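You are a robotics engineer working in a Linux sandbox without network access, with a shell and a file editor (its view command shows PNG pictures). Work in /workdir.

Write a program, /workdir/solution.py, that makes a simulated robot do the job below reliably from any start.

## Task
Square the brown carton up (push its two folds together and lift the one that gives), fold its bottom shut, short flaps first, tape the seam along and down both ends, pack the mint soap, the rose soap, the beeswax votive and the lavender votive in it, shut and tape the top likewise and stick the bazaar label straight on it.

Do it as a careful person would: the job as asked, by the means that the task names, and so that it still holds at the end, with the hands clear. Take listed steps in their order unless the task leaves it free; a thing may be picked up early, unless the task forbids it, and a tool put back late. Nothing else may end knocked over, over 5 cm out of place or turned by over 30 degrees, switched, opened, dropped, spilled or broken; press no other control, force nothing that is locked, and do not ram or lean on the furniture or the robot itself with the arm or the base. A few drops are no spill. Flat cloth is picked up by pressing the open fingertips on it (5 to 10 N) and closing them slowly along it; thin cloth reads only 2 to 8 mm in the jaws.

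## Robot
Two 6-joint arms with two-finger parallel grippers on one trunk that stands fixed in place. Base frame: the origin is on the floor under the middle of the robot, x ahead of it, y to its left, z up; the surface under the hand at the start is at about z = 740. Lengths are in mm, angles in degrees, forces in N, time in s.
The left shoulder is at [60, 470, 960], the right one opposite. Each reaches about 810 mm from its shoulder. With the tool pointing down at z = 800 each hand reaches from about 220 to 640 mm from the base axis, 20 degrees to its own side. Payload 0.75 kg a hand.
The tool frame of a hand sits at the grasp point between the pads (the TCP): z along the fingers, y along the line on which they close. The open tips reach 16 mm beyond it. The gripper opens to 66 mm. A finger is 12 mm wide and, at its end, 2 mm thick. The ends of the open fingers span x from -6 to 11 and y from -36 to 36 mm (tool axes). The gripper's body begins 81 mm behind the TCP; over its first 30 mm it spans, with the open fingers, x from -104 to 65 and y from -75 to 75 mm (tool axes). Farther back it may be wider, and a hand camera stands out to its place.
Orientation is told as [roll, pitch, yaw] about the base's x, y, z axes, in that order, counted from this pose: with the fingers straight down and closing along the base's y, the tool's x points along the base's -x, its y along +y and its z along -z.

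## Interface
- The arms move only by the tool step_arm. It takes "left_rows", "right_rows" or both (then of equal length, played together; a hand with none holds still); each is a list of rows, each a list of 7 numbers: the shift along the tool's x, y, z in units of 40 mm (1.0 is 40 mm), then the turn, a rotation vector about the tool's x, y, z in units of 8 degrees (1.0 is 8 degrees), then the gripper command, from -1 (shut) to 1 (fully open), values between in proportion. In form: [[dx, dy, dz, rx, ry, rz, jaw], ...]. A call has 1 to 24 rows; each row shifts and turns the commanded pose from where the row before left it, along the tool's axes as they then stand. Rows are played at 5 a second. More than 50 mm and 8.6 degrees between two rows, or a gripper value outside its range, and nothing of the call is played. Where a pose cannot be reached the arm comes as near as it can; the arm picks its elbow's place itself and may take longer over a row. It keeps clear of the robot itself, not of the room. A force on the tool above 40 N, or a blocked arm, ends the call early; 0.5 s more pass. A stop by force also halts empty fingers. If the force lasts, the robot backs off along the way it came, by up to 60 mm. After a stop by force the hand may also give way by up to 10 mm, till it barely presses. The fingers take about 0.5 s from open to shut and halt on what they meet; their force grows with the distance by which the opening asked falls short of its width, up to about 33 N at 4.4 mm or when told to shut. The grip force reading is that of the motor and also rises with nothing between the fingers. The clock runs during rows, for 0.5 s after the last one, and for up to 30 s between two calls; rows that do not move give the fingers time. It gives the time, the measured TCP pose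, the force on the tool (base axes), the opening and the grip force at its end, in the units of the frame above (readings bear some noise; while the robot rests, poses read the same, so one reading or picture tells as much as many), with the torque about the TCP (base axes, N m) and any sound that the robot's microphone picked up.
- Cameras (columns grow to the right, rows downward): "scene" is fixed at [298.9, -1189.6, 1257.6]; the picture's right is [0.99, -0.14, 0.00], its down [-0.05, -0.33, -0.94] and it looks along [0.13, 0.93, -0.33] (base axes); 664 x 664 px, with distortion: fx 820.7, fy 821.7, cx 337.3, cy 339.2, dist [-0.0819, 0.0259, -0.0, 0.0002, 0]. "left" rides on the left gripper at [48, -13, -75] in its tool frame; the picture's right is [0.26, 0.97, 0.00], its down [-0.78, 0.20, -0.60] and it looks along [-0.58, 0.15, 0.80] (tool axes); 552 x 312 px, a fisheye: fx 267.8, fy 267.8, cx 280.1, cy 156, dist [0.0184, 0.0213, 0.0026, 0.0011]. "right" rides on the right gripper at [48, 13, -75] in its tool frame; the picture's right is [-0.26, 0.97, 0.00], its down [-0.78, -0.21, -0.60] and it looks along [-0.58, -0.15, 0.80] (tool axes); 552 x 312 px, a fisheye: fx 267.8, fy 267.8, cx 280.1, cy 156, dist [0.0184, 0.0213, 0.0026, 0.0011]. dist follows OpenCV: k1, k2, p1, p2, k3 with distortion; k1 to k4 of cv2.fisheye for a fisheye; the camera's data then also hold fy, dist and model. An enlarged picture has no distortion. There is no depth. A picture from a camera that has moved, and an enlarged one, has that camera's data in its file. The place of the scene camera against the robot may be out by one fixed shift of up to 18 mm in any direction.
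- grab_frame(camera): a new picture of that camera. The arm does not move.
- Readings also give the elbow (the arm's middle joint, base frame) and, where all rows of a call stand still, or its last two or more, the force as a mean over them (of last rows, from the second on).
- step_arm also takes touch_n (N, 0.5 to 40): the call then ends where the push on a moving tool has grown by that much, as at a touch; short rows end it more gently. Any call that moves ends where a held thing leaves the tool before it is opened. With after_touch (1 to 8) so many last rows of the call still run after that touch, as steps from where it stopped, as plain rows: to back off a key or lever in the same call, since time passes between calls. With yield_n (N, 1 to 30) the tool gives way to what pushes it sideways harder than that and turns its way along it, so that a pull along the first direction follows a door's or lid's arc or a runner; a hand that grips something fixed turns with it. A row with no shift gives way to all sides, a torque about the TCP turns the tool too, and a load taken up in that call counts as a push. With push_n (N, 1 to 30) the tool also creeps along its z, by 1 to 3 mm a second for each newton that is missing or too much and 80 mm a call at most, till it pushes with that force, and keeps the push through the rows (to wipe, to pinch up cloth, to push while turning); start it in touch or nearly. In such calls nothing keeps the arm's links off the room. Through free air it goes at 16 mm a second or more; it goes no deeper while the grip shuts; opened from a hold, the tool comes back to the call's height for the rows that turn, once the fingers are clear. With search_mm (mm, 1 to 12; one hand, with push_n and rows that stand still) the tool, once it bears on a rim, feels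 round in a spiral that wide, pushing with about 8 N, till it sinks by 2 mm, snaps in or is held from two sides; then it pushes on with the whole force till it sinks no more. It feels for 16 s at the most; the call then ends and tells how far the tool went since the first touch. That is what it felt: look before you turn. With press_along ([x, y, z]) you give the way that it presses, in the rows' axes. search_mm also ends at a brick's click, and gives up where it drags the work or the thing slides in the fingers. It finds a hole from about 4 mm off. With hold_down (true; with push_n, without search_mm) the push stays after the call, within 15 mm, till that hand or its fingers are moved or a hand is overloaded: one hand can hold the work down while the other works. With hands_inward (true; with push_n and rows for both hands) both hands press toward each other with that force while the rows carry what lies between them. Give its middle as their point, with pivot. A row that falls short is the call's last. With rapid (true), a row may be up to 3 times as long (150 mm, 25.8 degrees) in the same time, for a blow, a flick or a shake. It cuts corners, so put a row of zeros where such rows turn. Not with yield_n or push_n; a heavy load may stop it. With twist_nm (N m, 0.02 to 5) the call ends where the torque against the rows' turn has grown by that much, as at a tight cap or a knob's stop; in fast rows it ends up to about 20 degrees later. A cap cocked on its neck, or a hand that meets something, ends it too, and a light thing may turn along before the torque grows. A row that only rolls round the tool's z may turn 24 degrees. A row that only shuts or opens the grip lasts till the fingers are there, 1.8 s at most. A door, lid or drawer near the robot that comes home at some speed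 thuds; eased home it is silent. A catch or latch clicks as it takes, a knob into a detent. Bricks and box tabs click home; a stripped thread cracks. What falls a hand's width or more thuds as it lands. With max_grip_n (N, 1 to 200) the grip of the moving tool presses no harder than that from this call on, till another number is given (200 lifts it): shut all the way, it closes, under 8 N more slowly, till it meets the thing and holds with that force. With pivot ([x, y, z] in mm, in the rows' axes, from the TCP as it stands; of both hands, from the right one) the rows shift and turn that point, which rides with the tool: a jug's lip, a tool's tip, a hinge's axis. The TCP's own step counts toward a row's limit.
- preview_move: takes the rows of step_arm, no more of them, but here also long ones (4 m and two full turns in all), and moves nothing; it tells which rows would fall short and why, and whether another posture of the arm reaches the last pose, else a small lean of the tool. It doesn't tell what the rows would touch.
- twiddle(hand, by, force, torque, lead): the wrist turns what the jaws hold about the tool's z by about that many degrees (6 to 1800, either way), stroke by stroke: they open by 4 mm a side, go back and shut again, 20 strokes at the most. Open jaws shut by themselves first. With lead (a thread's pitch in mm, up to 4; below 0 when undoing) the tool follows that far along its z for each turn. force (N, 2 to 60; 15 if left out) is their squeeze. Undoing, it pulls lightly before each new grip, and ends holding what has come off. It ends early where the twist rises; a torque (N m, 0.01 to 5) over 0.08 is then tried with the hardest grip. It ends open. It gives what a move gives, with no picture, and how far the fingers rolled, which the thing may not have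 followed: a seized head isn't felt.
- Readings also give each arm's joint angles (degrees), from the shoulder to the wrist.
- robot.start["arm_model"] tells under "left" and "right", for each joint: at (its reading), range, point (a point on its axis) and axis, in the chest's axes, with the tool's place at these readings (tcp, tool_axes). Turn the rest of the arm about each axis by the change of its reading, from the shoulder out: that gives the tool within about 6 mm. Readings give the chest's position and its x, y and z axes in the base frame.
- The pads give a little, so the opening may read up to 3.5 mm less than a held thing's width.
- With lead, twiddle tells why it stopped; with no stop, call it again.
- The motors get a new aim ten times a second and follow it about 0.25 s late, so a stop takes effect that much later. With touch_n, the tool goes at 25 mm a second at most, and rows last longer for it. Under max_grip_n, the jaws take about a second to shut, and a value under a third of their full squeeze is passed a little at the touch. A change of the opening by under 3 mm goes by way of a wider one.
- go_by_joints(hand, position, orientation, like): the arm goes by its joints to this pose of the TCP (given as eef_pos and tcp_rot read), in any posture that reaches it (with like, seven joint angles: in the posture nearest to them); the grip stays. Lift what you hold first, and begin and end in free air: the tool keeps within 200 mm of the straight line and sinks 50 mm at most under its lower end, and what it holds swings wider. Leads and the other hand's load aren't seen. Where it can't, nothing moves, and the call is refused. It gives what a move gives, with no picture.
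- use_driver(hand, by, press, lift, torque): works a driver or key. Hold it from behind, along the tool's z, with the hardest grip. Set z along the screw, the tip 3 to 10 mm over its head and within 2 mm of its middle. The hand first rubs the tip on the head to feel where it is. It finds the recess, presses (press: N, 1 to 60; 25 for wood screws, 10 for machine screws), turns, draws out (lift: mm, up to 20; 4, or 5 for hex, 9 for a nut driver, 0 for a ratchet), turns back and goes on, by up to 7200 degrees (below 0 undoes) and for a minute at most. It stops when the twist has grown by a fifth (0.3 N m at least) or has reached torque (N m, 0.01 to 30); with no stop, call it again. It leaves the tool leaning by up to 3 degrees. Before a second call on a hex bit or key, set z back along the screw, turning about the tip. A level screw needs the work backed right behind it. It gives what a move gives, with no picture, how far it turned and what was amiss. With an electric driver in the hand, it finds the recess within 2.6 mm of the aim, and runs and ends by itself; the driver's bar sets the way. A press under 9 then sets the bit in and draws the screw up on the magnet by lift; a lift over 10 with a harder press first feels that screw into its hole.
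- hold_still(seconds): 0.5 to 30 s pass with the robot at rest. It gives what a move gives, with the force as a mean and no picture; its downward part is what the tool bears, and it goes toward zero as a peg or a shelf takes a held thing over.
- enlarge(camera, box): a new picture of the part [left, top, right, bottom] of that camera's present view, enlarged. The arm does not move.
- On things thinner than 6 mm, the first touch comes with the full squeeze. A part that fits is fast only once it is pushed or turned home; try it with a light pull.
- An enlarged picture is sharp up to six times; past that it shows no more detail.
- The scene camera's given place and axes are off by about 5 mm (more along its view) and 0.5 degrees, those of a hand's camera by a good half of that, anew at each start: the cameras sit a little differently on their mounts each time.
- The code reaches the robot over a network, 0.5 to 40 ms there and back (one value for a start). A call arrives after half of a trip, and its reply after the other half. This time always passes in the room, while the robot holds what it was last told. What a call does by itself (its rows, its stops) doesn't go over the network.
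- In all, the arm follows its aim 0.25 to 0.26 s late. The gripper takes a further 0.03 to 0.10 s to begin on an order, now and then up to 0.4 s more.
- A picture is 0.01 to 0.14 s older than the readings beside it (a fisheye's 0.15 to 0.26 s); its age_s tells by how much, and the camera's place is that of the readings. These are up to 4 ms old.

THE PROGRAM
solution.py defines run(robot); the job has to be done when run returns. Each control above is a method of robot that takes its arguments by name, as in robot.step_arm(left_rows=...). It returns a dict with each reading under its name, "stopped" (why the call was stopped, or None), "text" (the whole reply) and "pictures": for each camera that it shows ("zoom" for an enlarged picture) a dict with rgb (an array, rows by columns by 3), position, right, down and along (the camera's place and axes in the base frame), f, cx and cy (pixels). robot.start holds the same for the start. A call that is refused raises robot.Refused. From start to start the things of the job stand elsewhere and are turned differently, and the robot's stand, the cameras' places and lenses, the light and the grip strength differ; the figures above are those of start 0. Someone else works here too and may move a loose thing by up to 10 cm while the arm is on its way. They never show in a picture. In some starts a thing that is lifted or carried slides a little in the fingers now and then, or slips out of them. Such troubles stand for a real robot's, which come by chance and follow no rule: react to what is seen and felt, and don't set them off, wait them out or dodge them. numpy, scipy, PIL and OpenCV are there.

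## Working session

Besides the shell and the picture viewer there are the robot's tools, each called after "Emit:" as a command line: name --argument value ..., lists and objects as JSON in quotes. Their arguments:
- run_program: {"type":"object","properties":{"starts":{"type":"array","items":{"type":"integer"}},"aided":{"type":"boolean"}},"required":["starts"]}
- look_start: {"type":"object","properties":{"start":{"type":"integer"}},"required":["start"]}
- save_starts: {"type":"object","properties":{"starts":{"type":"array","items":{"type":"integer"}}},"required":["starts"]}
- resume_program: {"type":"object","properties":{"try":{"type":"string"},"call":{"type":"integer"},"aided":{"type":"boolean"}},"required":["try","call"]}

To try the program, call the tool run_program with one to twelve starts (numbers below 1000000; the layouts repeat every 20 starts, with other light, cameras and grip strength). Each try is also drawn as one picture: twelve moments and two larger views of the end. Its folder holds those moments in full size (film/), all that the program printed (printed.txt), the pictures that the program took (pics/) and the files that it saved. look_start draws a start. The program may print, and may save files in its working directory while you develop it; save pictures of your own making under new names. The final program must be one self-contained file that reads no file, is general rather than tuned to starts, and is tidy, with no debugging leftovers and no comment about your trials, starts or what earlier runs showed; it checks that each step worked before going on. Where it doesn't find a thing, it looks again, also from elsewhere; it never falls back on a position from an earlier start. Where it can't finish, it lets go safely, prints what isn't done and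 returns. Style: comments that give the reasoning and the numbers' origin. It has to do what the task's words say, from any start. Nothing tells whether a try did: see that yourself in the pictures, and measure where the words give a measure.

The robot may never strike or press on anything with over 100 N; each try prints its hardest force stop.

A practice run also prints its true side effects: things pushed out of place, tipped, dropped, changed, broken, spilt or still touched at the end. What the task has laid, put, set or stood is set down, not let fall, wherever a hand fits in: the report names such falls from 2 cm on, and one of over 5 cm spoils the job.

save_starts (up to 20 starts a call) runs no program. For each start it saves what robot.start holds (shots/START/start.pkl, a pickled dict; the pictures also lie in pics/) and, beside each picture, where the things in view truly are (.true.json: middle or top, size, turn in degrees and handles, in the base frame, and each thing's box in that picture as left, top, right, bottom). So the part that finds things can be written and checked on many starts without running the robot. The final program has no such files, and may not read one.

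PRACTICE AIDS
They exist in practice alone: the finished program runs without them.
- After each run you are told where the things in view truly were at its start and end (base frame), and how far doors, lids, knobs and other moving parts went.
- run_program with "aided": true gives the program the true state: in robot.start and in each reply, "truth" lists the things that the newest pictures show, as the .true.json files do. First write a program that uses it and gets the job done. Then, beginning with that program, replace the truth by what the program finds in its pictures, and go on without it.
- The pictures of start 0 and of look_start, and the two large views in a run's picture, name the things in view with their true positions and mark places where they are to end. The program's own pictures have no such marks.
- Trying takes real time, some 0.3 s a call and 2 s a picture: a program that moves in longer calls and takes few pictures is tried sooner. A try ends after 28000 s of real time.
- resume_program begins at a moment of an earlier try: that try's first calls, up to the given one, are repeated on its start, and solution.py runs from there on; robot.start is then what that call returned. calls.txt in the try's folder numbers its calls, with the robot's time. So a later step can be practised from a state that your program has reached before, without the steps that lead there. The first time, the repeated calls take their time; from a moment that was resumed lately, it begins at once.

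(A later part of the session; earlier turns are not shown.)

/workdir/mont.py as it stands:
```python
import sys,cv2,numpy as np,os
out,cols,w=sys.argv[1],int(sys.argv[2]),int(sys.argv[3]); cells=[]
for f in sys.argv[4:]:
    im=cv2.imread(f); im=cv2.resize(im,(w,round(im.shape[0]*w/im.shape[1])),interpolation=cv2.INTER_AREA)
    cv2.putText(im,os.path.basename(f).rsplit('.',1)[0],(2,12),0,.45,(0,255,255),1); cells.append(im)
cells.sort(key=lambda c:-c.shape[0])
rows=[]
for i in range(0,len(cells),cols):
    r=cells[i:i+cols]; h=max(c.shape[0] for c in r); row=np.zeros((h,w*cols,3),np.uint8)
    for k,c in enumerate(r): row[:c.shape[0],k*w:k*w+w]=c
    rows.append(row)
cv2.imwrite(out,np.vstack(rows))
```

View /workdir/pics/a.png

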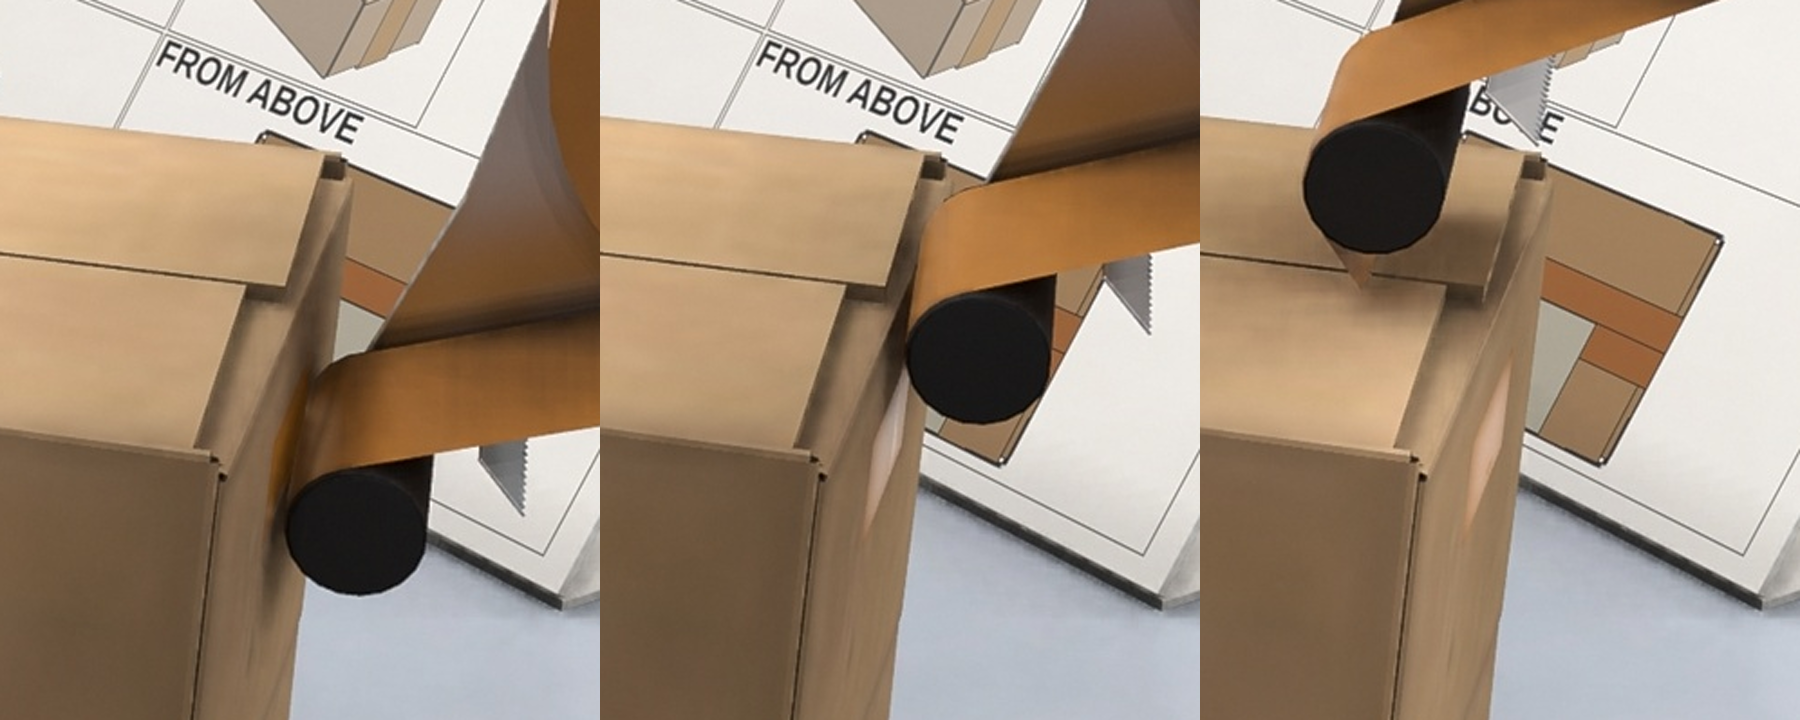

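```bash
cd /workdir && wc -l src/*.py *.py && cat tp.py gunx.py exp.py
```

```text
    68 src/box.py
    43 src/cam.py
    64 src/dev.py
    75 src/dev0.py
   110 src/kin.py
   271 src/mot.py
    98 src/room.py
    17 an.py
    44 dry.py
     2 exp.py
   173 fl.py
    19 gunx.py
    27 lay.py
    12 mont.py
   948 solution.py
    77 sq.py
    23 tp.py
    23 ut.py
  2094 total
O3=np.zeros(3)
def gplay(b,C,e,W,mm=10,**k):
    """W: (s,z,phi,push along e,push down)"""
    Rr=b.right; P=[(Rr.p,Rr.R,Rr.push)]+[(*gun_tcp(C+e*w[0]+Z*w[1],e,w[2]),e*w[3]-Z*w[4]) for w in W]
    return b.play({'right':rows_of(P,0,mm)},**k)
def tape_test(b):
    Rr=b.right; Rr.bias+=vec(0,-.35,-.2,0,0,0); Rr.restart(*Rr.neutral())
    C,m=seam(b); e=heading(m); log(C,m); M=C+Z*10
    T=lambda s,z,phi: gun_tcp(C+e*s+Z*z,e,phi)
    G=lambda *W,**k: gplay(b,C,e,W,**k)
    def see(tag,s,half=110): b.show(tag,['right']); b.snap(tag,M+e*s-Z*20,half); b.carton()
    G((-145,-40,10,0,0)); b.settle('right'); see('near',-110)
    G((-124,-40,10,0,0),(-124,-40,10,6,0),(-124,-40,10,6.1,0)); see('press',-110)
    G((-124,-5,9,5,0),mm=6); see('up',-110)
    G((-121,12,5,3,0),(-112,20,2,2,0),(-100,20,0,2,0),mm=6); see('over',-110)
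    b.feel({'right':-Z},40,step=3,lag=3); dz=Rr.at[2]-T(-100,12,0)[0][2]; log('dz',dz); C=C+Z*dz
    G((-100,12,0,2,8),(0,12,-5,2,8)); see('top',-50,140)
    L=b.left; L.restart(*L.neutral()); b.move('left',(L.p+Z*50,),(L.p+Z*60+Y*100,)); see('free',0,160)
    G((105,12,-45,2,8)); see('end',60,160); guninfo(b)
    G((118,9,-45,1,4),(125,0,-45,0,2),(125,-10,-45,-1,2),(125,-55,-45,-1,2),mm=6); see('down',100,130)
    G((125,-55,-30,-2,2),mm=6); see('tilt',100,130)
    G((128,-60,-15,-2,2),mm=6); see('tilt',100,130)
    G((160,-60,-15,0,0),mm=6); see('away',100,130)
GUN=dict(beta=53,roll=180)
def gun_axes(m,phi):
    f=math.radians(phi); a=-Z*math.cos(f)+m*math.sin(f); c=-Z*math.sin(f)-m*math.cos(f)
    return np.column_stack([a,c,np.cross(a,c)])
GRIP=vec(-48,-17.3,-5); ROLLER=vec(141.5,-50.5,0)
def gun_tcp(P,m,phi):
    G=gun_axes(m,phi); return P+G@(GRIP-ROLLER), G@aim(0,GUN['beta'],180)
def take_gun(b,G,yaw,beta=42):
    Rr=b.right; A=turn(Z,yaw); p=G+A@GRIP; R=aim(yaw,beta,180)
    W=[(p-R[:,2]*70+Z*30,R),(p-R[:,2]*50,R),(p,R),(p+Z*60,R)]; strain,q=best_posture('right',W); log('grasp',strain,q)
    b.go('right',*W[0],jaw=50,like=q); b.move('right',W[1],speed=80); b.settle('right'); b.snap('g',cam='right'); b.move('right',W[2],speed=80)
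    b.move('right',(None,None,0),(None,),(None,),(None,),max_grip_n=200); b.show('grip',['right']); b.snap('g',cam='right'); guninfo(b)
    b.move('right',W[3],speed=80); b.snap('g',cam='right'); guninfo(b)
GUN_BALLS=[(36,9,0,58),(135,-45,0,32),(95,-25,0,32),(-140,-17,0,20),(-100,-17,0,20)]
def gun_load():
    A=aim(0,GUN['beta'],180); return np.array([[*(A.T@(vec(*g[:3])-GRIP)),g[3]] for g in GUN_BALLS])
def guninfo(b,tag=''):
    t=b.truth['red tape gun']; Rr=b.right
    log(f'[{b.n}] gun',tag,t['centre'],t['yaw'],t['tilt'],'red tape gun' in b.fresh,'in tool',Rr.axes.T@(np.array(t['centre'])-Rr.at),Rr.axes.T@(np.array(t['handles'][0])-Rr.at) if t['handles'] else '',[ (n,x) for n,x in b.truth.items() if 'tape' in n and n!='red tape gun' and n in b.fresh])
def run(robot):
    b=Dev(robot); b.look(); b.world(); tape_test(b)
```

```bash
cd /workdir && cat src/kin.py src/cam.py src/room.py src/box.py src/dev.py
```

```text
import math
import re
from collections import namedtuple
import numpy as np
import cv2
from scipy.spatial.transform import Rotation as Rot

X, Y, Z = np.eye(3)
DOWN = np.diag([-1.0, 1.0, -1.0])      # the tool's axes at roll = pitch = yaw = 0
SIDE = {"left": 1.0, "right": -1.0}


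def vec(*a):
    return np.array(a, float)


def unit(v):
    v = np.asarray(v, float)
    return v / np.linalg.norm(v)


def turn(axis, deg):
    return Rot.from_rotvec(unit(axis) * math.radians(deg)).as_matrix()


def rotvec(R):
    return np.degrees(Rot.from_matrix(R).as_rotvec())


def from_rotvec(v):
    return Rot.from_rotvec(np.radians(v)).as_matrix()


def from_rpy(rpy):
    return Rot.from_euler("xyz", rpy, degrees=True).as_matrix() @ DOWN


def to_rpy(R):
    return Rot.from_matrix(R @ DOWN).as_euler("xyz", degrees=True)


def heading(deg):
    return vec(math.cos(math.radians(deg)), math.sin(math.radians(deg)), 0)


def azimuth(v):
    return math.degrees(math.atan2(v[1], v[0]))


def wrap(deg, period=360.0):
    return (deg + period / 2) % period - period / 2


def aim(az, lean, roll=0.0):
    """Tool axes with the fingers leaning from straight down toward azimuth az, then rolled."""
    return turn(Z, az) @ turn(Y, -lean) @ DOWN @ turn(Z, roll)


def blend(R0, R1, t):
    return R0 @ from_rotvec(rotvec(R0.T @ R1) * t)


def axes(z, y):
    """Tool axes from the fingers' direction and, as near as can be, the closing line."""
    z = unit(z)
    y = unit(y - z * np.dot(y, z))
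    return np.column_stack([np.cross(y, z), y, z])


# Link lengths and joint ranges as arm_model gives them.
UPPER, UPPER_BEND, FORE, HAND = math.hypot(60, 300), math.degrees(math.atan2(60, 300)), 300.0, 199.8
Q_LOW, Q_HIGH = vec(-175, -104, 2, -175, -105, -175), vec(175, 70, 178, 175, 126, 175)


def shoulder(hand):
    return vec(60, 470 * SIDE[hand], 960)


def links(hand, q):
    """Points on, and directions of, the six joint axes; and the tool's pose."""
    s = -SIDE[hand]
    R1 = turn(Z, s * q[0])
    R2 = R1 @ turn(Y, q[1])
    elbow = shoulder(hand) + R2 @ vec(60, 0, 300)
    R3 = R2 @ turn(Y, q[2] - 90)
    wrist = elbow + R3 @ X * FORE
    R4 = R3 @ turn(X, s * q[3])
    R5 = R4 @ turn(Y, q[4])
    R = R5 @ turn(X, s * q[5]) @ turn(Y, -90) @ DOWN
    points = np.array([shoulder(hand), shoulder(hand), elbow, wrist, wrist, wrist])
    dirs = np.array([s * Z, R1 @ Y, R1 @ Y, s * R3 @ X, R4 @ Y, s * R5 @ X])
    return points, dirs, wrist + R[:, 2] * HAND, R


def postures(hand, p, R):
    """Joint angles (elbow up, both ways of the wrist) for a tool pose; none if out of reach."""
    s = -SIDE[hand]
    w = p - R[:, 2] * HAND - shoulder(hand)
    d = np.linalg.norm(w)
    if not 60 < d < UPPER + FORE:
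        return []
    rise = math.degrees(math.atan2(w[2], math.hypot(w[0], w[1])))
    at_shoulder = math.degrees(math.acos((UPPER ** 2 + d * d - FORE ** 2) / (2 * UPPER * d)))
    at_elbow = math.degrees(math.acos((UPPER ** 2 + FORE ** 2 - d * d) / (2 * UPPER * FORE)))
    q1, q2, q3 = azimuth(w), 90 - rise - at_shoulder - UPPER_BEND, 180 - at_elbow + UPPER_BEND
    M = (turn(Z, q1) @ turn(Y, q2 + q3 - 90)).T @ R @ DOWN @ turn(Y, 90)
    b = math.degrees(math.acos(np.clip(M[0, 0], -1, 1)))
    a, c = math.degrees(math.atan2(M[1, 0], -M[2, 0])), math.degrees(math.atan2(M[0, 1], M[0, 2]))
    return [vec(s * q1, q2, q3, s * a, b, s * c),
            vec(s * q1, q2, q3, s * wrap(a + 180), -b, s * wrap(c + 180))]


class View:
    """A picture with its camera: turns points of the base frame into pixels and pixels into rays."""

    def __init__(self, pic):
        self.rgb = np.ascontiguousarray(pic["rgb"])
        self.p = np.array(pic["position"], float)
        u, _, vt = np.linalg.svd(np.column_stack([pic["right"], pic["down"], pic["along"]]))
        self.R = u @ vt
        self.f = vec(pic["f"], pic.get("fy") or pic["f"])
        self.c = vec(pic["cx"], pic["cy"])
        self.model = pic.get("model")
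        self.k = np.array(pic["dist"], float) if self.model else np.zeros(5)

    def _bend(self, a):
        k, a2 = self.k, a * a
        if self.model == "fisheye":
            return a * (1 + a2 * (k[0] + a2 * (k[1] + a2 * (k[2] + a2 * k[3]))))
        return a * (1 + a2 * (k[0] + a2 * (k[1] + a2 * k[4])))

    def pixels(self, points):
        c = (np.asarray(points, float) - self.p) @ self.R
        r = np.maximum(np.hypot(c[..., 0], c[..., 1]), 1e-9)
        if self.model == "fisheye":
            a = np.minimum(np.arctan2(r, c[..., 2]), 1.5)
        else:
            a = np.minimum(r / np.maximum(c[..., 2], 1e-6), 1.2 if self.model else 50)
        return c[..., :2] * (self._bend(a) / r)[..., None] * self.f + self.c

    def rays(self, pixels):
        m = (np.asarray(pixels, float) - self.c) / self.f
        r = np.maximum(np.hypot(m[..., 0], m[..., 1]), 1e-9)
        a = r.copy()
        for _ in range(8):
            a -= (self._bend(a) - r) * 1e-4 / (self._bend(a + 1e-4) - self._bend(a))
        if self.model != "fisheye":
            a = np.arctan(a)
        return np.concatenate([m * (np.sin(a) / r)[..., None], np.cos(a)[..., None]], -1) @ self.R.T

    def on_level(self, pixels, z):
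        d = self.rays(pixels)
        return self.p + d * ((z - self.p[2]) / np.minimum(d[..., 2], -1e-3))[..., None]


Box = namedtuple("Box", "p R half")
TABLE_Z = 740.0


def block(centre, yaw, size):
    return Box(np.array(centre, float), turn(Z, yaw), np.array(size, float) / 2)


def hand_balls(hand, jaw):
    """Balls (x, y, z, radius) in the tool's frame that cover the hand."""
    balls = [(48, -13 * SIDE[hand], -75, 18), (-55, 0, -125, 22), (-92, 10, -112, 27), (-92, -10, -112, 27),
             (0, 0, -130, 35), (0, 0, -165, 33), (0, 0, -200, 38)]
    for s in (-1, 1):
        y = jaw / 2
        balls += [(2, s * (y + 1), 10, 6), (2, s * (y + 4), -6, 11), (0, s * (y + 5), -72, 16)]
        for x in (-1, 1):
            balls += [(7 * x, s * (y + 10), -28, 12), (16 * x, s * (y + 13), -52, 14),
                      (18 * x, s * 20, -96, 18), (12 * x, s * 58, -96, 18)]
    return np.array(balls, float)


def spins(axis, deg):
    return Rot.from_rotvec(np.radians(deg)[:, None] * axis).as_matrix()


def arm_balls(hand, qs, carried):
    """Centres and radii of the balls round an arm and what it carries, for many postures at once."""
    qs, s = np.atleast_2d(qs), -SIDE[hand]
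    R1 = spins(Z, s * qs[:, 0])
    elbow = shoulder(hand) + R1 @ spins(Y, qs[:, 1]) @ vec(60, 0, 300)
    R3 = R1 @ spins(Y, qs[:, 1] + qs[:, 2] - 90)
    wrist = elbow + R3[:, :, 0] * FORE
    R = R3 @ spins(X, s * qs[:, 3]) @ spins(Y, qs[:, 4]) @ spins(X, s * qs[:, 5]) @ turn(Y, -90) @ DOWN
    on_hand = (wrist + R[:, :, 2] * HAND)[:, None] + carried[:, :3] @ R.transpose(0, 2, 1)
    on_arm = np.stack([elbow + (wrist - elbow) * t for t in np.arange(0, 0.9, 1 / 7)], 1)
    return np.concatenate([on_hand, on_arm], 1), np.concatenate([carried[:, 3], np.full(7, 36.0)])


def box_gaps(box, points):
    d = np.abs((points - box.p) @ box.R) - box.half
    return np.linalg.norm(np.maximum(d, 0), axis=-1) + np.minimum(d.max(-1), 0)


class Room(dict):
    """The things to keep clear of, as boxes by name."""

    def __init__(self):
        super().__init__(table=block((600, 0, TABLE_Z - 200), 0, (2000, 3000, 400)),
                         stand=block((-128, 0, 633), 0, (600, 1400, 400)))

    def gaps(self, hand, qs, carried, other=None, skip=()):
        """The least gap to each thing (and to the other arm's balls), for each posture."""
        points, radii = arm_balls(hand, qs, carried)
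        found = {name: (box_gaps(box, points) - radii).min(1) for name, box in self.items()
                 if not name.startswith(tuple(skip))}
        if other is not None:
            apart = np.linalg.norm(points[:, :, None] - other[0], axis=-1) - radii[:, None] - other[1]
            found["other arm"] = apart.min((1, 2))
        return found

    def route(self, hand, start, goal, carried, other, margin=28.0):
        """Postures to pass through from start to goal with that margin, which dwindles only near the ends."""
        weight = vec(1, 1, 0.8, 0.3, 0.45, 0.25)
        ends = np.array([start, goal])
        at_ends = np.array(list(self.gaps(hand, ends, carried, other).values()))
        end_points = arm_balls(hand, ends, carried)[0]

        def free(qs):
            gaps = np.array(list(self.gaps(hand, qs, carried, other).values()))
            away = np.linalg.norm(arm_balls(hand, qs, carried)[0][:, None] - end_points, axis=-1).max(-1)
            return np.all(gaps >= np.minimum(margin, (at_ends[:, None] - 3 + 0.15 * away).min(-1)), axis=0)

        def length(*qs):
            return sum(np.linalg.norm((b - a) * weight) for a, b in zip(qs, qs[1:]))

        def joined(a, b):
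            return free(np.linspace(a, b, int(length(a, b) / 1.5) + 2)).all()

        if joined(start, goal):
            return [goal]
        rng = np.random.default_rng(0)
        for spread in (10, 20, 35):
            vias = start + (goal - start) * rng.uniform(-0.1, 1.1, (300, 1)).clip(0, 1)
            vias = np.clip(vias + rng.normal(0, spread, (300, 6)), Q_LOW + 5, Q_HIGH - 5)
            vias = sorted(vias[free(vias)], key=lambda q: length(start, q, goal))[:80]
            firsts, lasts = [], []
            for q in vias:
                reached, leads_on = joined(start, q), joined(q, goal)
                if reached and leads_on:
                    return [q, goal]
                firsts += [q] * int(reached)
                lasts += [q] * int(leads_on)
            for a, b in sorted(((a, b) for a in firsts for b in lasts), key=lambda w: length(start, *w, goal))[:80]:
                if joined(a, b):
                    return [a, b, goal]
        return None


def sind(deg):
    return math.sin(math.radians(deg))


def cosd(deg):
    return math.cos(math.radians(deg))


def tcp(tip, R):
    """The tool's place when the fingertips' middle is at tip."""
    return tip - R[:, 2] * 16


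LONG, WIDE, WALL, FLAP, BOARD = 220.0, 150.0, 101.0, 75.0, 3.4


class Carton:
    """The standing carton. Side k faces heading(yaw + 90 k): the even ones are the ends, with the short flaps."""

    def __init__(self, p, yaw, rim):
        self.p, self.yaw, self.rim = vec(p[0], p[1], 0), yaw, rim
        self.folds = [0.0] * 4       # each upper flap's angle from upright, inward

    def out(self, k):
        return heading(self.yaw + 90 * k)

    def hinge(self, k):
        return self.p + self.out(k) * (WIDE if k % 2 else LONG) / 2 + Z * (self.rim - (0 if k % 2 else BOARD))

    def on_flap(self, k, angle, r):
        """The point on the outer face of a flap at r from its hinge."""
        o = self.out(k)
        return self.hinge(k) + r * (Z * cosd(angle) - o * sind(angle)) + BOARD * (o * cosd(angle) + Z * sind(angle))

    def flap_box(self, k, angle):
        R = turn(Z, self.yaw + 90 * k) @ turn(Y, -angle)
        return Box(self.hinge(k) + R @ vec(BOARD / 2, 0, FLAP / 2), R, vec(BOARD, LONG if k % 2 else WIDE, FLAP) / 2)

    def boxes(self):
        found = {f"carton flap {k}": self.flap_box(k, self.folds[k]) for k in range(4)}
        for k in range(4):
            centre = self.hinge(k) * vec(1, 1, 0) + Z * (self.rim + TABLE_Z) / 2
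            found[f"carton wall {k}"] = block(centre, self.yaw + 90 * k,
                                              (2 * BOARD, LONG if k % 2 else WIDE, self.rim - TABLE_Z))
        return found


def follow(hand, poses, q):
    """The postures along the poses from q on."""
    qs = []
    for p, R in between(poses):
        q = min(postures(hand, p, R), key=lambda a: np.abs(a - q).sum())
        qs.append(q)
    return np.array(qs)


def pick(body, hand, ways, jaw=SHUT, skip=(), enough=25.0, other=None):
    """Of several (poses, merit), the one the arm follows best and with most room: (worth, gap, poses, posture)."""
    best = (-math.inf, -math.inf, None, None)
    for poses, merit in ways:
        strain, q = best_posture(hand, poses)
        if q is not None and merit + enough - 20 * strain > best[0]:
            gaps = body.room.gaps(hand, follow(hand, poses, q), body.arms[hand].balls(jaw), other, skip)
            gap = min(g.min() for g in gaps.values())
            best = max(best, (merit + min(gap, enough) - 20 * strain, gap, poses, q), key=lambda a: a[0])
    return best


import pickle
np.set_printoptions(suppress=True, linewidth=200, precision=1)
LOG = open('log.txt', 'w')
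def log(*a): print(*a, file=LOG, flush=True)
class Dev(Body):
    def __init__(s, robot):
        s.n = 0; s.truth = {}; s.r = robot.start; s.fresh=set()
        for t in robot.start.get('truth') or []: s.truth[t['name']] = t
        s.scene = View(robot.start['pictures']['scene']) if 'scene' in robot.start.get('pictures', {}) else None
        super().__init__(robot)
        for h,a in s.arms.items():
            if robot.start[h+'_gripper_force']>5 and a.opening<60: a.jaw=0
    def call(s, name, **k):
        s.n += 1
        r = super().call(name, **k)
        if 'left_eef_pos' in r: s.r = r
        pickle.dump((s.n,name,k,{a:x for a,x in r.items() if a not in('pictures','arm_model')}),REC); REC.flush()
        if r.get('pictures'): s.fresh=set(t['name'] for t in r.get('truth') or [])
        for t in r.get('truth') or []: s.truth[t['name']] = t
        if r.get('stopped'): log(f'  [{s.n}] STOP', r['stopped'][:75], s.left.at if 'left_rows' in k else '', s.right.at if 'right_rows' in k else '')
        for l in r['text'].split('\n'):
            if any(w in l for w in ('sound', 'heard', 'microphone', 'short')): log(f'  [{s.n}]', l[:200])
        return r
    def feel(s, ways, *a, **k):
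        s.trace = {h: [] for h in ways}; s.ways = ways
        r = super().feel(ways, *a, **k)
        for h in ways: log(f'[{s.n}] feel', h, h in r, s.arms[h].at, 'lag', np.array(s.trace[h]), 'F', s.arms[h].force)
        s.trace = None
        return r
    trace = None
    def play(s, rows, **k):
        r = super().play(rows, **k)
        if s.trace:
            for h in rows:
                if h in s.trace: s.trace[h].append(np.dot(s.arms[h].p - s.arms[h].at, s.ways[h]))
        return r
    def show(s, tag='', hands=SIDE):
        for h in hands:
            a = s.arms[h]
            log(f"[{s.n}] {tag} {h[0]} p={a.at} e={a.at - a.p} F={a.force} o={a.opening} q={a.joints.round(0).astype(int)}")
    def snap(s, name, centre=None, half=230, cam='scene'):
        if cam == 'scene' and centre is not None:
            if s.scene is None: s.scene = s.look()
            c = s.scene.pixels(centre); r = s.scene.f[0] * half / np.linalg.norm(s.scene.p - centre)
            r = min(r, 331); c = np.clip(c, r, 663 - r)
            v = s.look('scene', [c[0] - r, c[1] - r, c[0] + r, c[1] + r])
        else:
            v = s.look(cam)
        cv2.imwrite(f's{s.n:03d}_{name}.jpg', v.rgb[..., ::-1])
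        return v
    def carton(s, tag=''):
        c = s.truth.get('brown carton')
        short = lambda n: ''.join(w[0] for w in n.split()[2:])
        log(f'[{s.n}] {tag}', ' '.join(f"{short(n)}={t['now']:.0f}" for n, t in sorted(s.truth.items()) if 'now' in t and n in s.fresh),
            (c['centre'], c['yaw'], c['tilt']) if c and 'brown carton' in s.fresh else '')
    def world(s, carton=True):
        """obstacles from the truth"""
        for n,t in s.truth.items():
            if 'size' in t and 'centre' in t and 'carton' not in n and 'gun' not in n: s.room[n]=block(t['centre'],t['yaw'],np.maximum(t['size'],4))
        if 'red tape gun' in s.truth and s.truth['red tape gun']['centre'][2]<790:
            t=s.truth['red tape gun']; s.room['gun']=block(t['centre'],t['yaw'],(307,125,58))
REC=open('rec.pkl','wb')
```

```bash
cd /workdir && cat src/mot.py; cat last.sh mk.sh
```

```text
class Trouble(Exception):
    """A step that cannot go on; the message tells what was seen or felt."""


# Half the dead band of each joint in degrees: how far friction lets it trail its command.
DEAD_BAND = vec(0.14, 0.62, 0.4, 0.2, 0.22, 0.2)
SAG = vec(0, -0.8, -0.42, 0, 0, 0)      # and what the arm's own weight adds to that
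STIFF = vec(72, 330, 280, 40, 80, 20)      # each joint's stiffness, N m a radian
ROW_MM, ROW_DEG = 36.0, 6.2          # a row's limits (50 mm, 8.6 degrees), less room for that lead
OPEN, SHUT = 66.0, 0.0
Row = namedtuple("Row", "p R jaw push q", defaults=(None, None))


def nearest_posture(hand, p, R, q):
    found = [a for a in postures(hand, p, R) if np.all(a > Q_LOW + 1) and np.all(a < Q_HIGH - 1)]
    return min(found, key=lambda a: np.abs(a - q).sum()) if found else None


def between(poses, mm=40.0, deg=8.0):
    """The poses with others filled in along the straight legs."""
    out = [poses[0]]
    for (p0, R0), (p1, R1) in zip(poses, poses[1:]):
        n = math.ceil(max(np.linalg.norm(p1 - p0) / mm, np.linalg.norm(rotvec(R0.T @ R1)) / deg, 0.1))
        out += [(p0 + (p1 - p0) * k / n, blend(R0, R1, k / n)) for k in range(1, n + 1)]
    return out


def best_posture(hand, poses):
    """(strain, first posture) of the easier way of the wrist through the poses; strain is inf if neither does."""
    best, dense = (math.inf, None), between(poses)
    for first in postures(hand, *dense[0]):
        q, strain = first, 0.0
        for p, R in dense:
            new = min(postures(hand, p, R), key=lambda a: np.abs(a - q).sum(), default=None)
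            if new is None or np.abs(new - q).max() > 40 or np.any((new < Q_LOW + 4) | (new > Q_HIGH - 4)):
                break
            q = new
            # A stretched elbow and a straight wrist are where the arm follows worst.
            strain = max(strain, (45 - q[2]) / 15, (28 - abs(q[4])) / 15, 0.2 * (q[4] < 0))
        else:
            best = min(best, (strain, first), key=lambda a: a[0])
    return best


class Arm:
    """What one arm was last told: the wanted pose, and the command that leads it by the friction."""

    def __init__(self, hand, reply):
        self.hand = hand
        self.bias = SAG.copy()
        self.push = np.zeros(3)
        self.load = np.zeros((0, 4))
        self.jaw = min(OPEN, reply[hand + "_opening"])
        self.read(reply)
        self.restart(*self.neutral())

    def neutral(self):
        """The command that would hold the tool where it stands."""
        q = nearest_posture(self.hand, self.at, self.axes, self.joints)
        return links(self.hand, (self.joints if q is None else q) + self.bias)[2:]

    def read(self, reply):
        h = self.hand
        self.at, self.axes = np.array(reply[h + "_eef_pos"], float), from_rpy(reply[h + "_tcp_rot"])
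        self.joints = np.delete(np.array(reply[h + "_joint angles"], float), 2)
        self.force = np.array(reply.get(h + "_mean force", reply[h + "_wrist_force"]), float)
        self.opening = reply[h + "_opening"]

    def restart(self, p, R):
        """The command is known to be this pose; what is wanted is where the tool stands."""
        self.sent = (np.array(p, float), R)
        self.p, self.R, self.q = self.at.copy(), self.axes.copy(), self.joints.copy()
        q = nearest_posture(self.hand, *self.sent, self.joints)
        self.lead = np.zeros(6) if q is None else np.clip((q - self.joints - self.bias) / DEAD_BAND, -1, 1)

    def resync(self):
        """After a move through free air: the command must be the one that leaves the tool here."""
        q = nearest_posture(self.hand, self.at, self.axes, self.joints)
        self.p, self.R, self.q = self.at.copy(), self.axes.copy(), self.joints.copy() if q is None else q
        self.sent = links(self.hand, self.q + self.bias + self.lead * DEAD_BAND)[2:]

    def plan(self, way, speed, spin):
        """Straight legs through the waypoints (p, R, jaw), each of which may be None, as rows."""
        p0, R0, jaw, rows = self.p, self.R, self.jaw, []
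        for w in way:
            p, R, j = (*w, None, None)[:3]
            p, R = p0 if p is None else np.array(p, float), R0 if R is None else R
            jaw = jaw if j is None else j
            v = rotvec(R0.T @ R)
            n = max(1, math.ceil(np.linalg.norm(p - p0) / min(ROW_MM, speed / 5) - 1e-6),
                    math.ceil(np.linalg.norm(v) / min(ROW_DEG, spin / 5) - 1e-6))
            rows += [Row(p0 + (p - p0) * k / n, R0 @ from_rotvec(v * k / n), jaw) for k in range(1, n + 1)]
            p0, R0 = p, R
        return rows

    def balls(self, jaw=None):
        width = max(self.jaw, self.opening) if jaw is None else jaw
        return np.vstack([hand_balls(self.hand, width), self.load])

    def glide(self, start, goal, jaw, speed, spin):
        """Rows that turn all joints evenly to a posture, which also passes the wrist's dead point."""
        poses = [links(self.hand, start + (goal - start) * t)[2:] for t in np.linspace(0, 1, 41)]
        cost = [max(np.linalg.norm(b[0] - a[0]) / min(ROW_MM, speed / 5),
                    np.linalg.norm(rotvec(a[1].T @ b[1])) / min(ROW_DEG, spin / 5),
                    np.abs(goal - start).max() / 40 / 12, 1e-6) for a, b in zip(poses, poses[1:])]
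        total = np.concatenate([[0], np.cumsum(cost)])
        ts = np.interp(np.linspace(0, total[-1], math.ceil(total[-1]) + 1)[1:], total, np.linspace(0, 1, 41))
        return [Row(*links(self.hand, q)[2:], jaw, q=q) for q in (start + (goal - start) * t for t in ts)]

    def commands(self, rows):
        """Each wanted pose with the command for it, or Trouble where the arm cannot follow."""
        q0, lead, out = self.q, self.lead, []
        for p, R, jaw, push, q in rows:
            push = self.push if push is None else push
            q = nearest_posture(self.hand, p, R, q0) if q is None else q
            if q is None or np.abs(q - q0).max() > 45:
                raise Trouble(f"the {self.hand} arm cannot reach {np.round(p)} that way")
            lead = np.clip(lead + (q - q0) / 0.12, -1, 1)
            points, dirs = links(self.hand, q)[:2]
            load = np.degrees(np.cross(dirs, p - points) @ push / 1000 / STIFF)
            out.append(dict(p=p, R=R, q=q, jaw=jaw, lead=lead, push=push,
                            sent=links(self.hand, q + self.bias + lead * DEAD_BAND + load)[2:]))
            q0 = q
        return out

    def rows(self, steps):
        (p0, R0), out = self.sent, []
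        for s in steps:
            p, R = s["sent"]
            shift, spin = R0.T @ (p - p0), rotvec(R0.T @ R)
            shift *= min(1, 49.5 / max(np.linalg.norm(shift), 1e-9))
            spin *= min(1, 8.5 / max(np.linalg.norm(spin), 1e-9))
            p0, R0 = s["sent"] = p0 + R0 @ shift, R0 @ from_rotvec(spin)
            out.append([float(a) for a in (*shift / 40, *spin / 8, np.clip(s["jaw"] / 33 - 1, -1, 1))])
        return out

    def played(self, steps, stop):
        last = steps[-1]
        if not stop:
            self.p, self.R, self.q, self.lead, self.sent = (last[k] for k in ("p", "R", "q", "lead", "sent"))
            self.jaw, self.push = last["jaw"], last["push"]
            return
        row = re.search(r"row (\d+)", stop)
        k = min(int(row.group(1)), len(steps)) - 1 if row else len(steps) - 1
        self.jaw = steps[k]["jaw"]
        if "measured one" in stop:
            return self.restart(*self.neutral())
        (p0, R0), (p1, R1) = self.sent if k == 0 else steps[k - 1]["sent"], steps[k]["sent"]
        d = p1 - p0
        t = np.dot(self.neutral()[0] - p0, d) / np.dot(d, d) if np.dot(d, d) > 0.01 else 1.0
        self.restart(p0 + d * t, R0 @ from_rotvec(rotvec(R0.T @ R1) * np.clip(t, 0, 1)))


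class Body:
    """The robot's calls, with both arms' poses kept in the base frame."""

    def __init__(self, robot):
        self.robot = robot
        self.room = Room()
        self.arms = {h: Arm(h, robot.start) for h in SIDE}
        self.left, self.right = self.arms["left"], self.arms["right"]

    def call(self, name, **arguments):
        reply = getattr(self.robot, name)(**arguments)
        if "left_eef_pos" in reply:
            for arm in self.arms.values():
                arm.read(reply)
        return reply

    def play(self, rows, **options):
        """Plays wanted poses, row by row, for one hand or both. Returns why it stopped, if it did."""
        n = max(map(len, rows.values()))
        steps = {h: self.arms[h].commands(r + r[-1:] * (n - len(r))) for h, r in rows.items()}
        for i in range(0, n, 24):
            part = {h: s[i:i + 24] for h, s in steps.items()}
            lists = {h + "_rows": self.arms[h].rows(s) for h, s in part.items()}
            stop = self.call("step_arm", **lists, **options)["stopped"]
            for h, s in part.items():
                self.arms[h].played(s, stop)
            if stop:
                return stop
        return None

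    def move(self, hand, *way, speed=150.0, spin=31.0, **options):
        return self.play({hand: self.arms[hand].plan(way, speed, spin)}, **options)

    def move_both(self, left, right, speed=150.0, spin=31.0, **options):
        return self.play({"left": self.left.plan(left, speed, spin),
                          "right": self.right.plan(right, speed, spin)}, **options)

    def other(self, hand):
        arm = self.left if hand == "right" else self.right
        points, radii = arm_balls(arm.hand, arm.q, arm.balls())
        return points[0], radii

    def go(self, hand, p, R, jaw=None, like=None, speed=180.0, spin=31.0):
        """Goes to a pose through free air, round what stands in the room."""
        arm = self.arms[hand]
        jaw = arm.jaw if jaw is None else jaw
        q = nearest_posture(hand, np.array(p, float), R, arm.q if like is None else like)
        way = q is not None and self.room.route(hand, arm.q, q, arm.balls(max(jaw, arm.opening)), self.other(hand))
        if not way:
            raise Trouble(f"the {hand} arm finds no way to {np.round(p)}")
        legs = zip([arm.q] + way, way)
        stop = self.play({hand: [row for a, b in legs for row in arm.glide(a, b, jaw, speed, spin)]})
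        if not stop and np.linalg.norm(arm.at - arm.p) > 3:
            arm.resync()
        return stop

    def swing(self, hand, p, R, like=None):
        """Goes by the joints, which also makes the command known exactly."""
        arm = self.arms[hand]
        q = nearest_posture(hand, np.array(p, float), R, arm.q if like is None else like)
        if q is None:
            raise Trouble(f"the {hand} arm cannot reach {np.round(p)}")
        stop = self.call("go_by_joints", hand=hand, position=[float(a) for a in p],
                         orientation=[float(a) for a in to_rpy(R)],
                         like=[float(a) for a in np.insert(q, 2, 0)])["stopped"]
        if stop:
            arm.restart(*arm.neutral())
        else:
            arm.restart(p, R)
            arm.p, arm.R, arm.q = np.array(p, float), R, q
        return stop

    def settle(self, *hands, within=1.5):
        """In free air: takes out what is left between the wanted pose and the readings."""
        for _ in range(3):
            rows = {}
            for arm in (self.arms[h] for h in hands):
                if np.linalg.norm(arm.p - arm.at) > within:
                    error = arm.q - arm.joints
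                    off = np.abs(error) > 0.12
                    # Only a joint that was pulled the right way and fell short shows a lasting load.
                    arm.bias += np.where(off & (arm.lead * error > 0), np.clip(error, -1, 1), 0)
                    arm.lead = np.where(off, np.sign(error), arm.lead)
                    rows[arm.hand] = [Row(arm.p, arm.R, arm.jaw)]
            if not rows:
                return
            self.play(rows)

    def feel(self, ways, reach, step=3.0, lag=3.5):
        """Steps each hand along its way till it is held up; returns the hands that were.

        Friction makes the force reading jump by 10 N in free air, so a touch is told by the tool
        falling behind its command instead. A hand that touches is left pressing by about lag mm.
        """
        going, held, free = dict(ways), set(), {h: [] for h in ways}
        for _ in range(math.ceil(reach / step)):
            before = {h: self.arms[h].at.copy() for h in going}
            if self.play({h: [Row(self.arms[h].p + d * step, self.arms[h].R, self.arms[h].jaw)]
                          for h, d in going.items()}):
                return held | set(going)
            for h, d in list(going.items()):
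                arm = self.arms[h]
                behind = np.dot(arm.p - arm.at, d)
                if np.dot(arm.at - before[h], d) > 0.45 * step:
                    free[h].append(behind)
                elif behind > lag + np.median(free[h][-3:] or [7.0]):
                    held.add(h)
                    del going[h]
            if not going:
                break
        return held

    def look(self, camera="scene", box=None):
        if box is None:
            return View(self.call("grab_frame", camera=camera)["pictures"][camera])
        return View(self.call("enlarge", camera=camera, box=[int(a) for a in box])["pictures"]["zoom"])
#!/bin/bash
rm -f pics/a.png; D=$(ls -d runs/* | tail -1); date +%H:%M; echo $D $(tail -1 $D/calls.txt | cut -c1-40); cat $D/log.txt; grep -A30 Traceback $D/printed.txt | tail -5
ls $D/s*.jpg >/dev/null 2>&1 && python3 mont.py pics/a.png ${1:-4} ${2:-480} $D/s*.jpg
#!/bin/bash
cat src/kin.py src/cam.py src/room.py src/mot.py src/box.py src/dev.py "$@" > solution.py; python3 -m py_compile solution.py && echo ok
```

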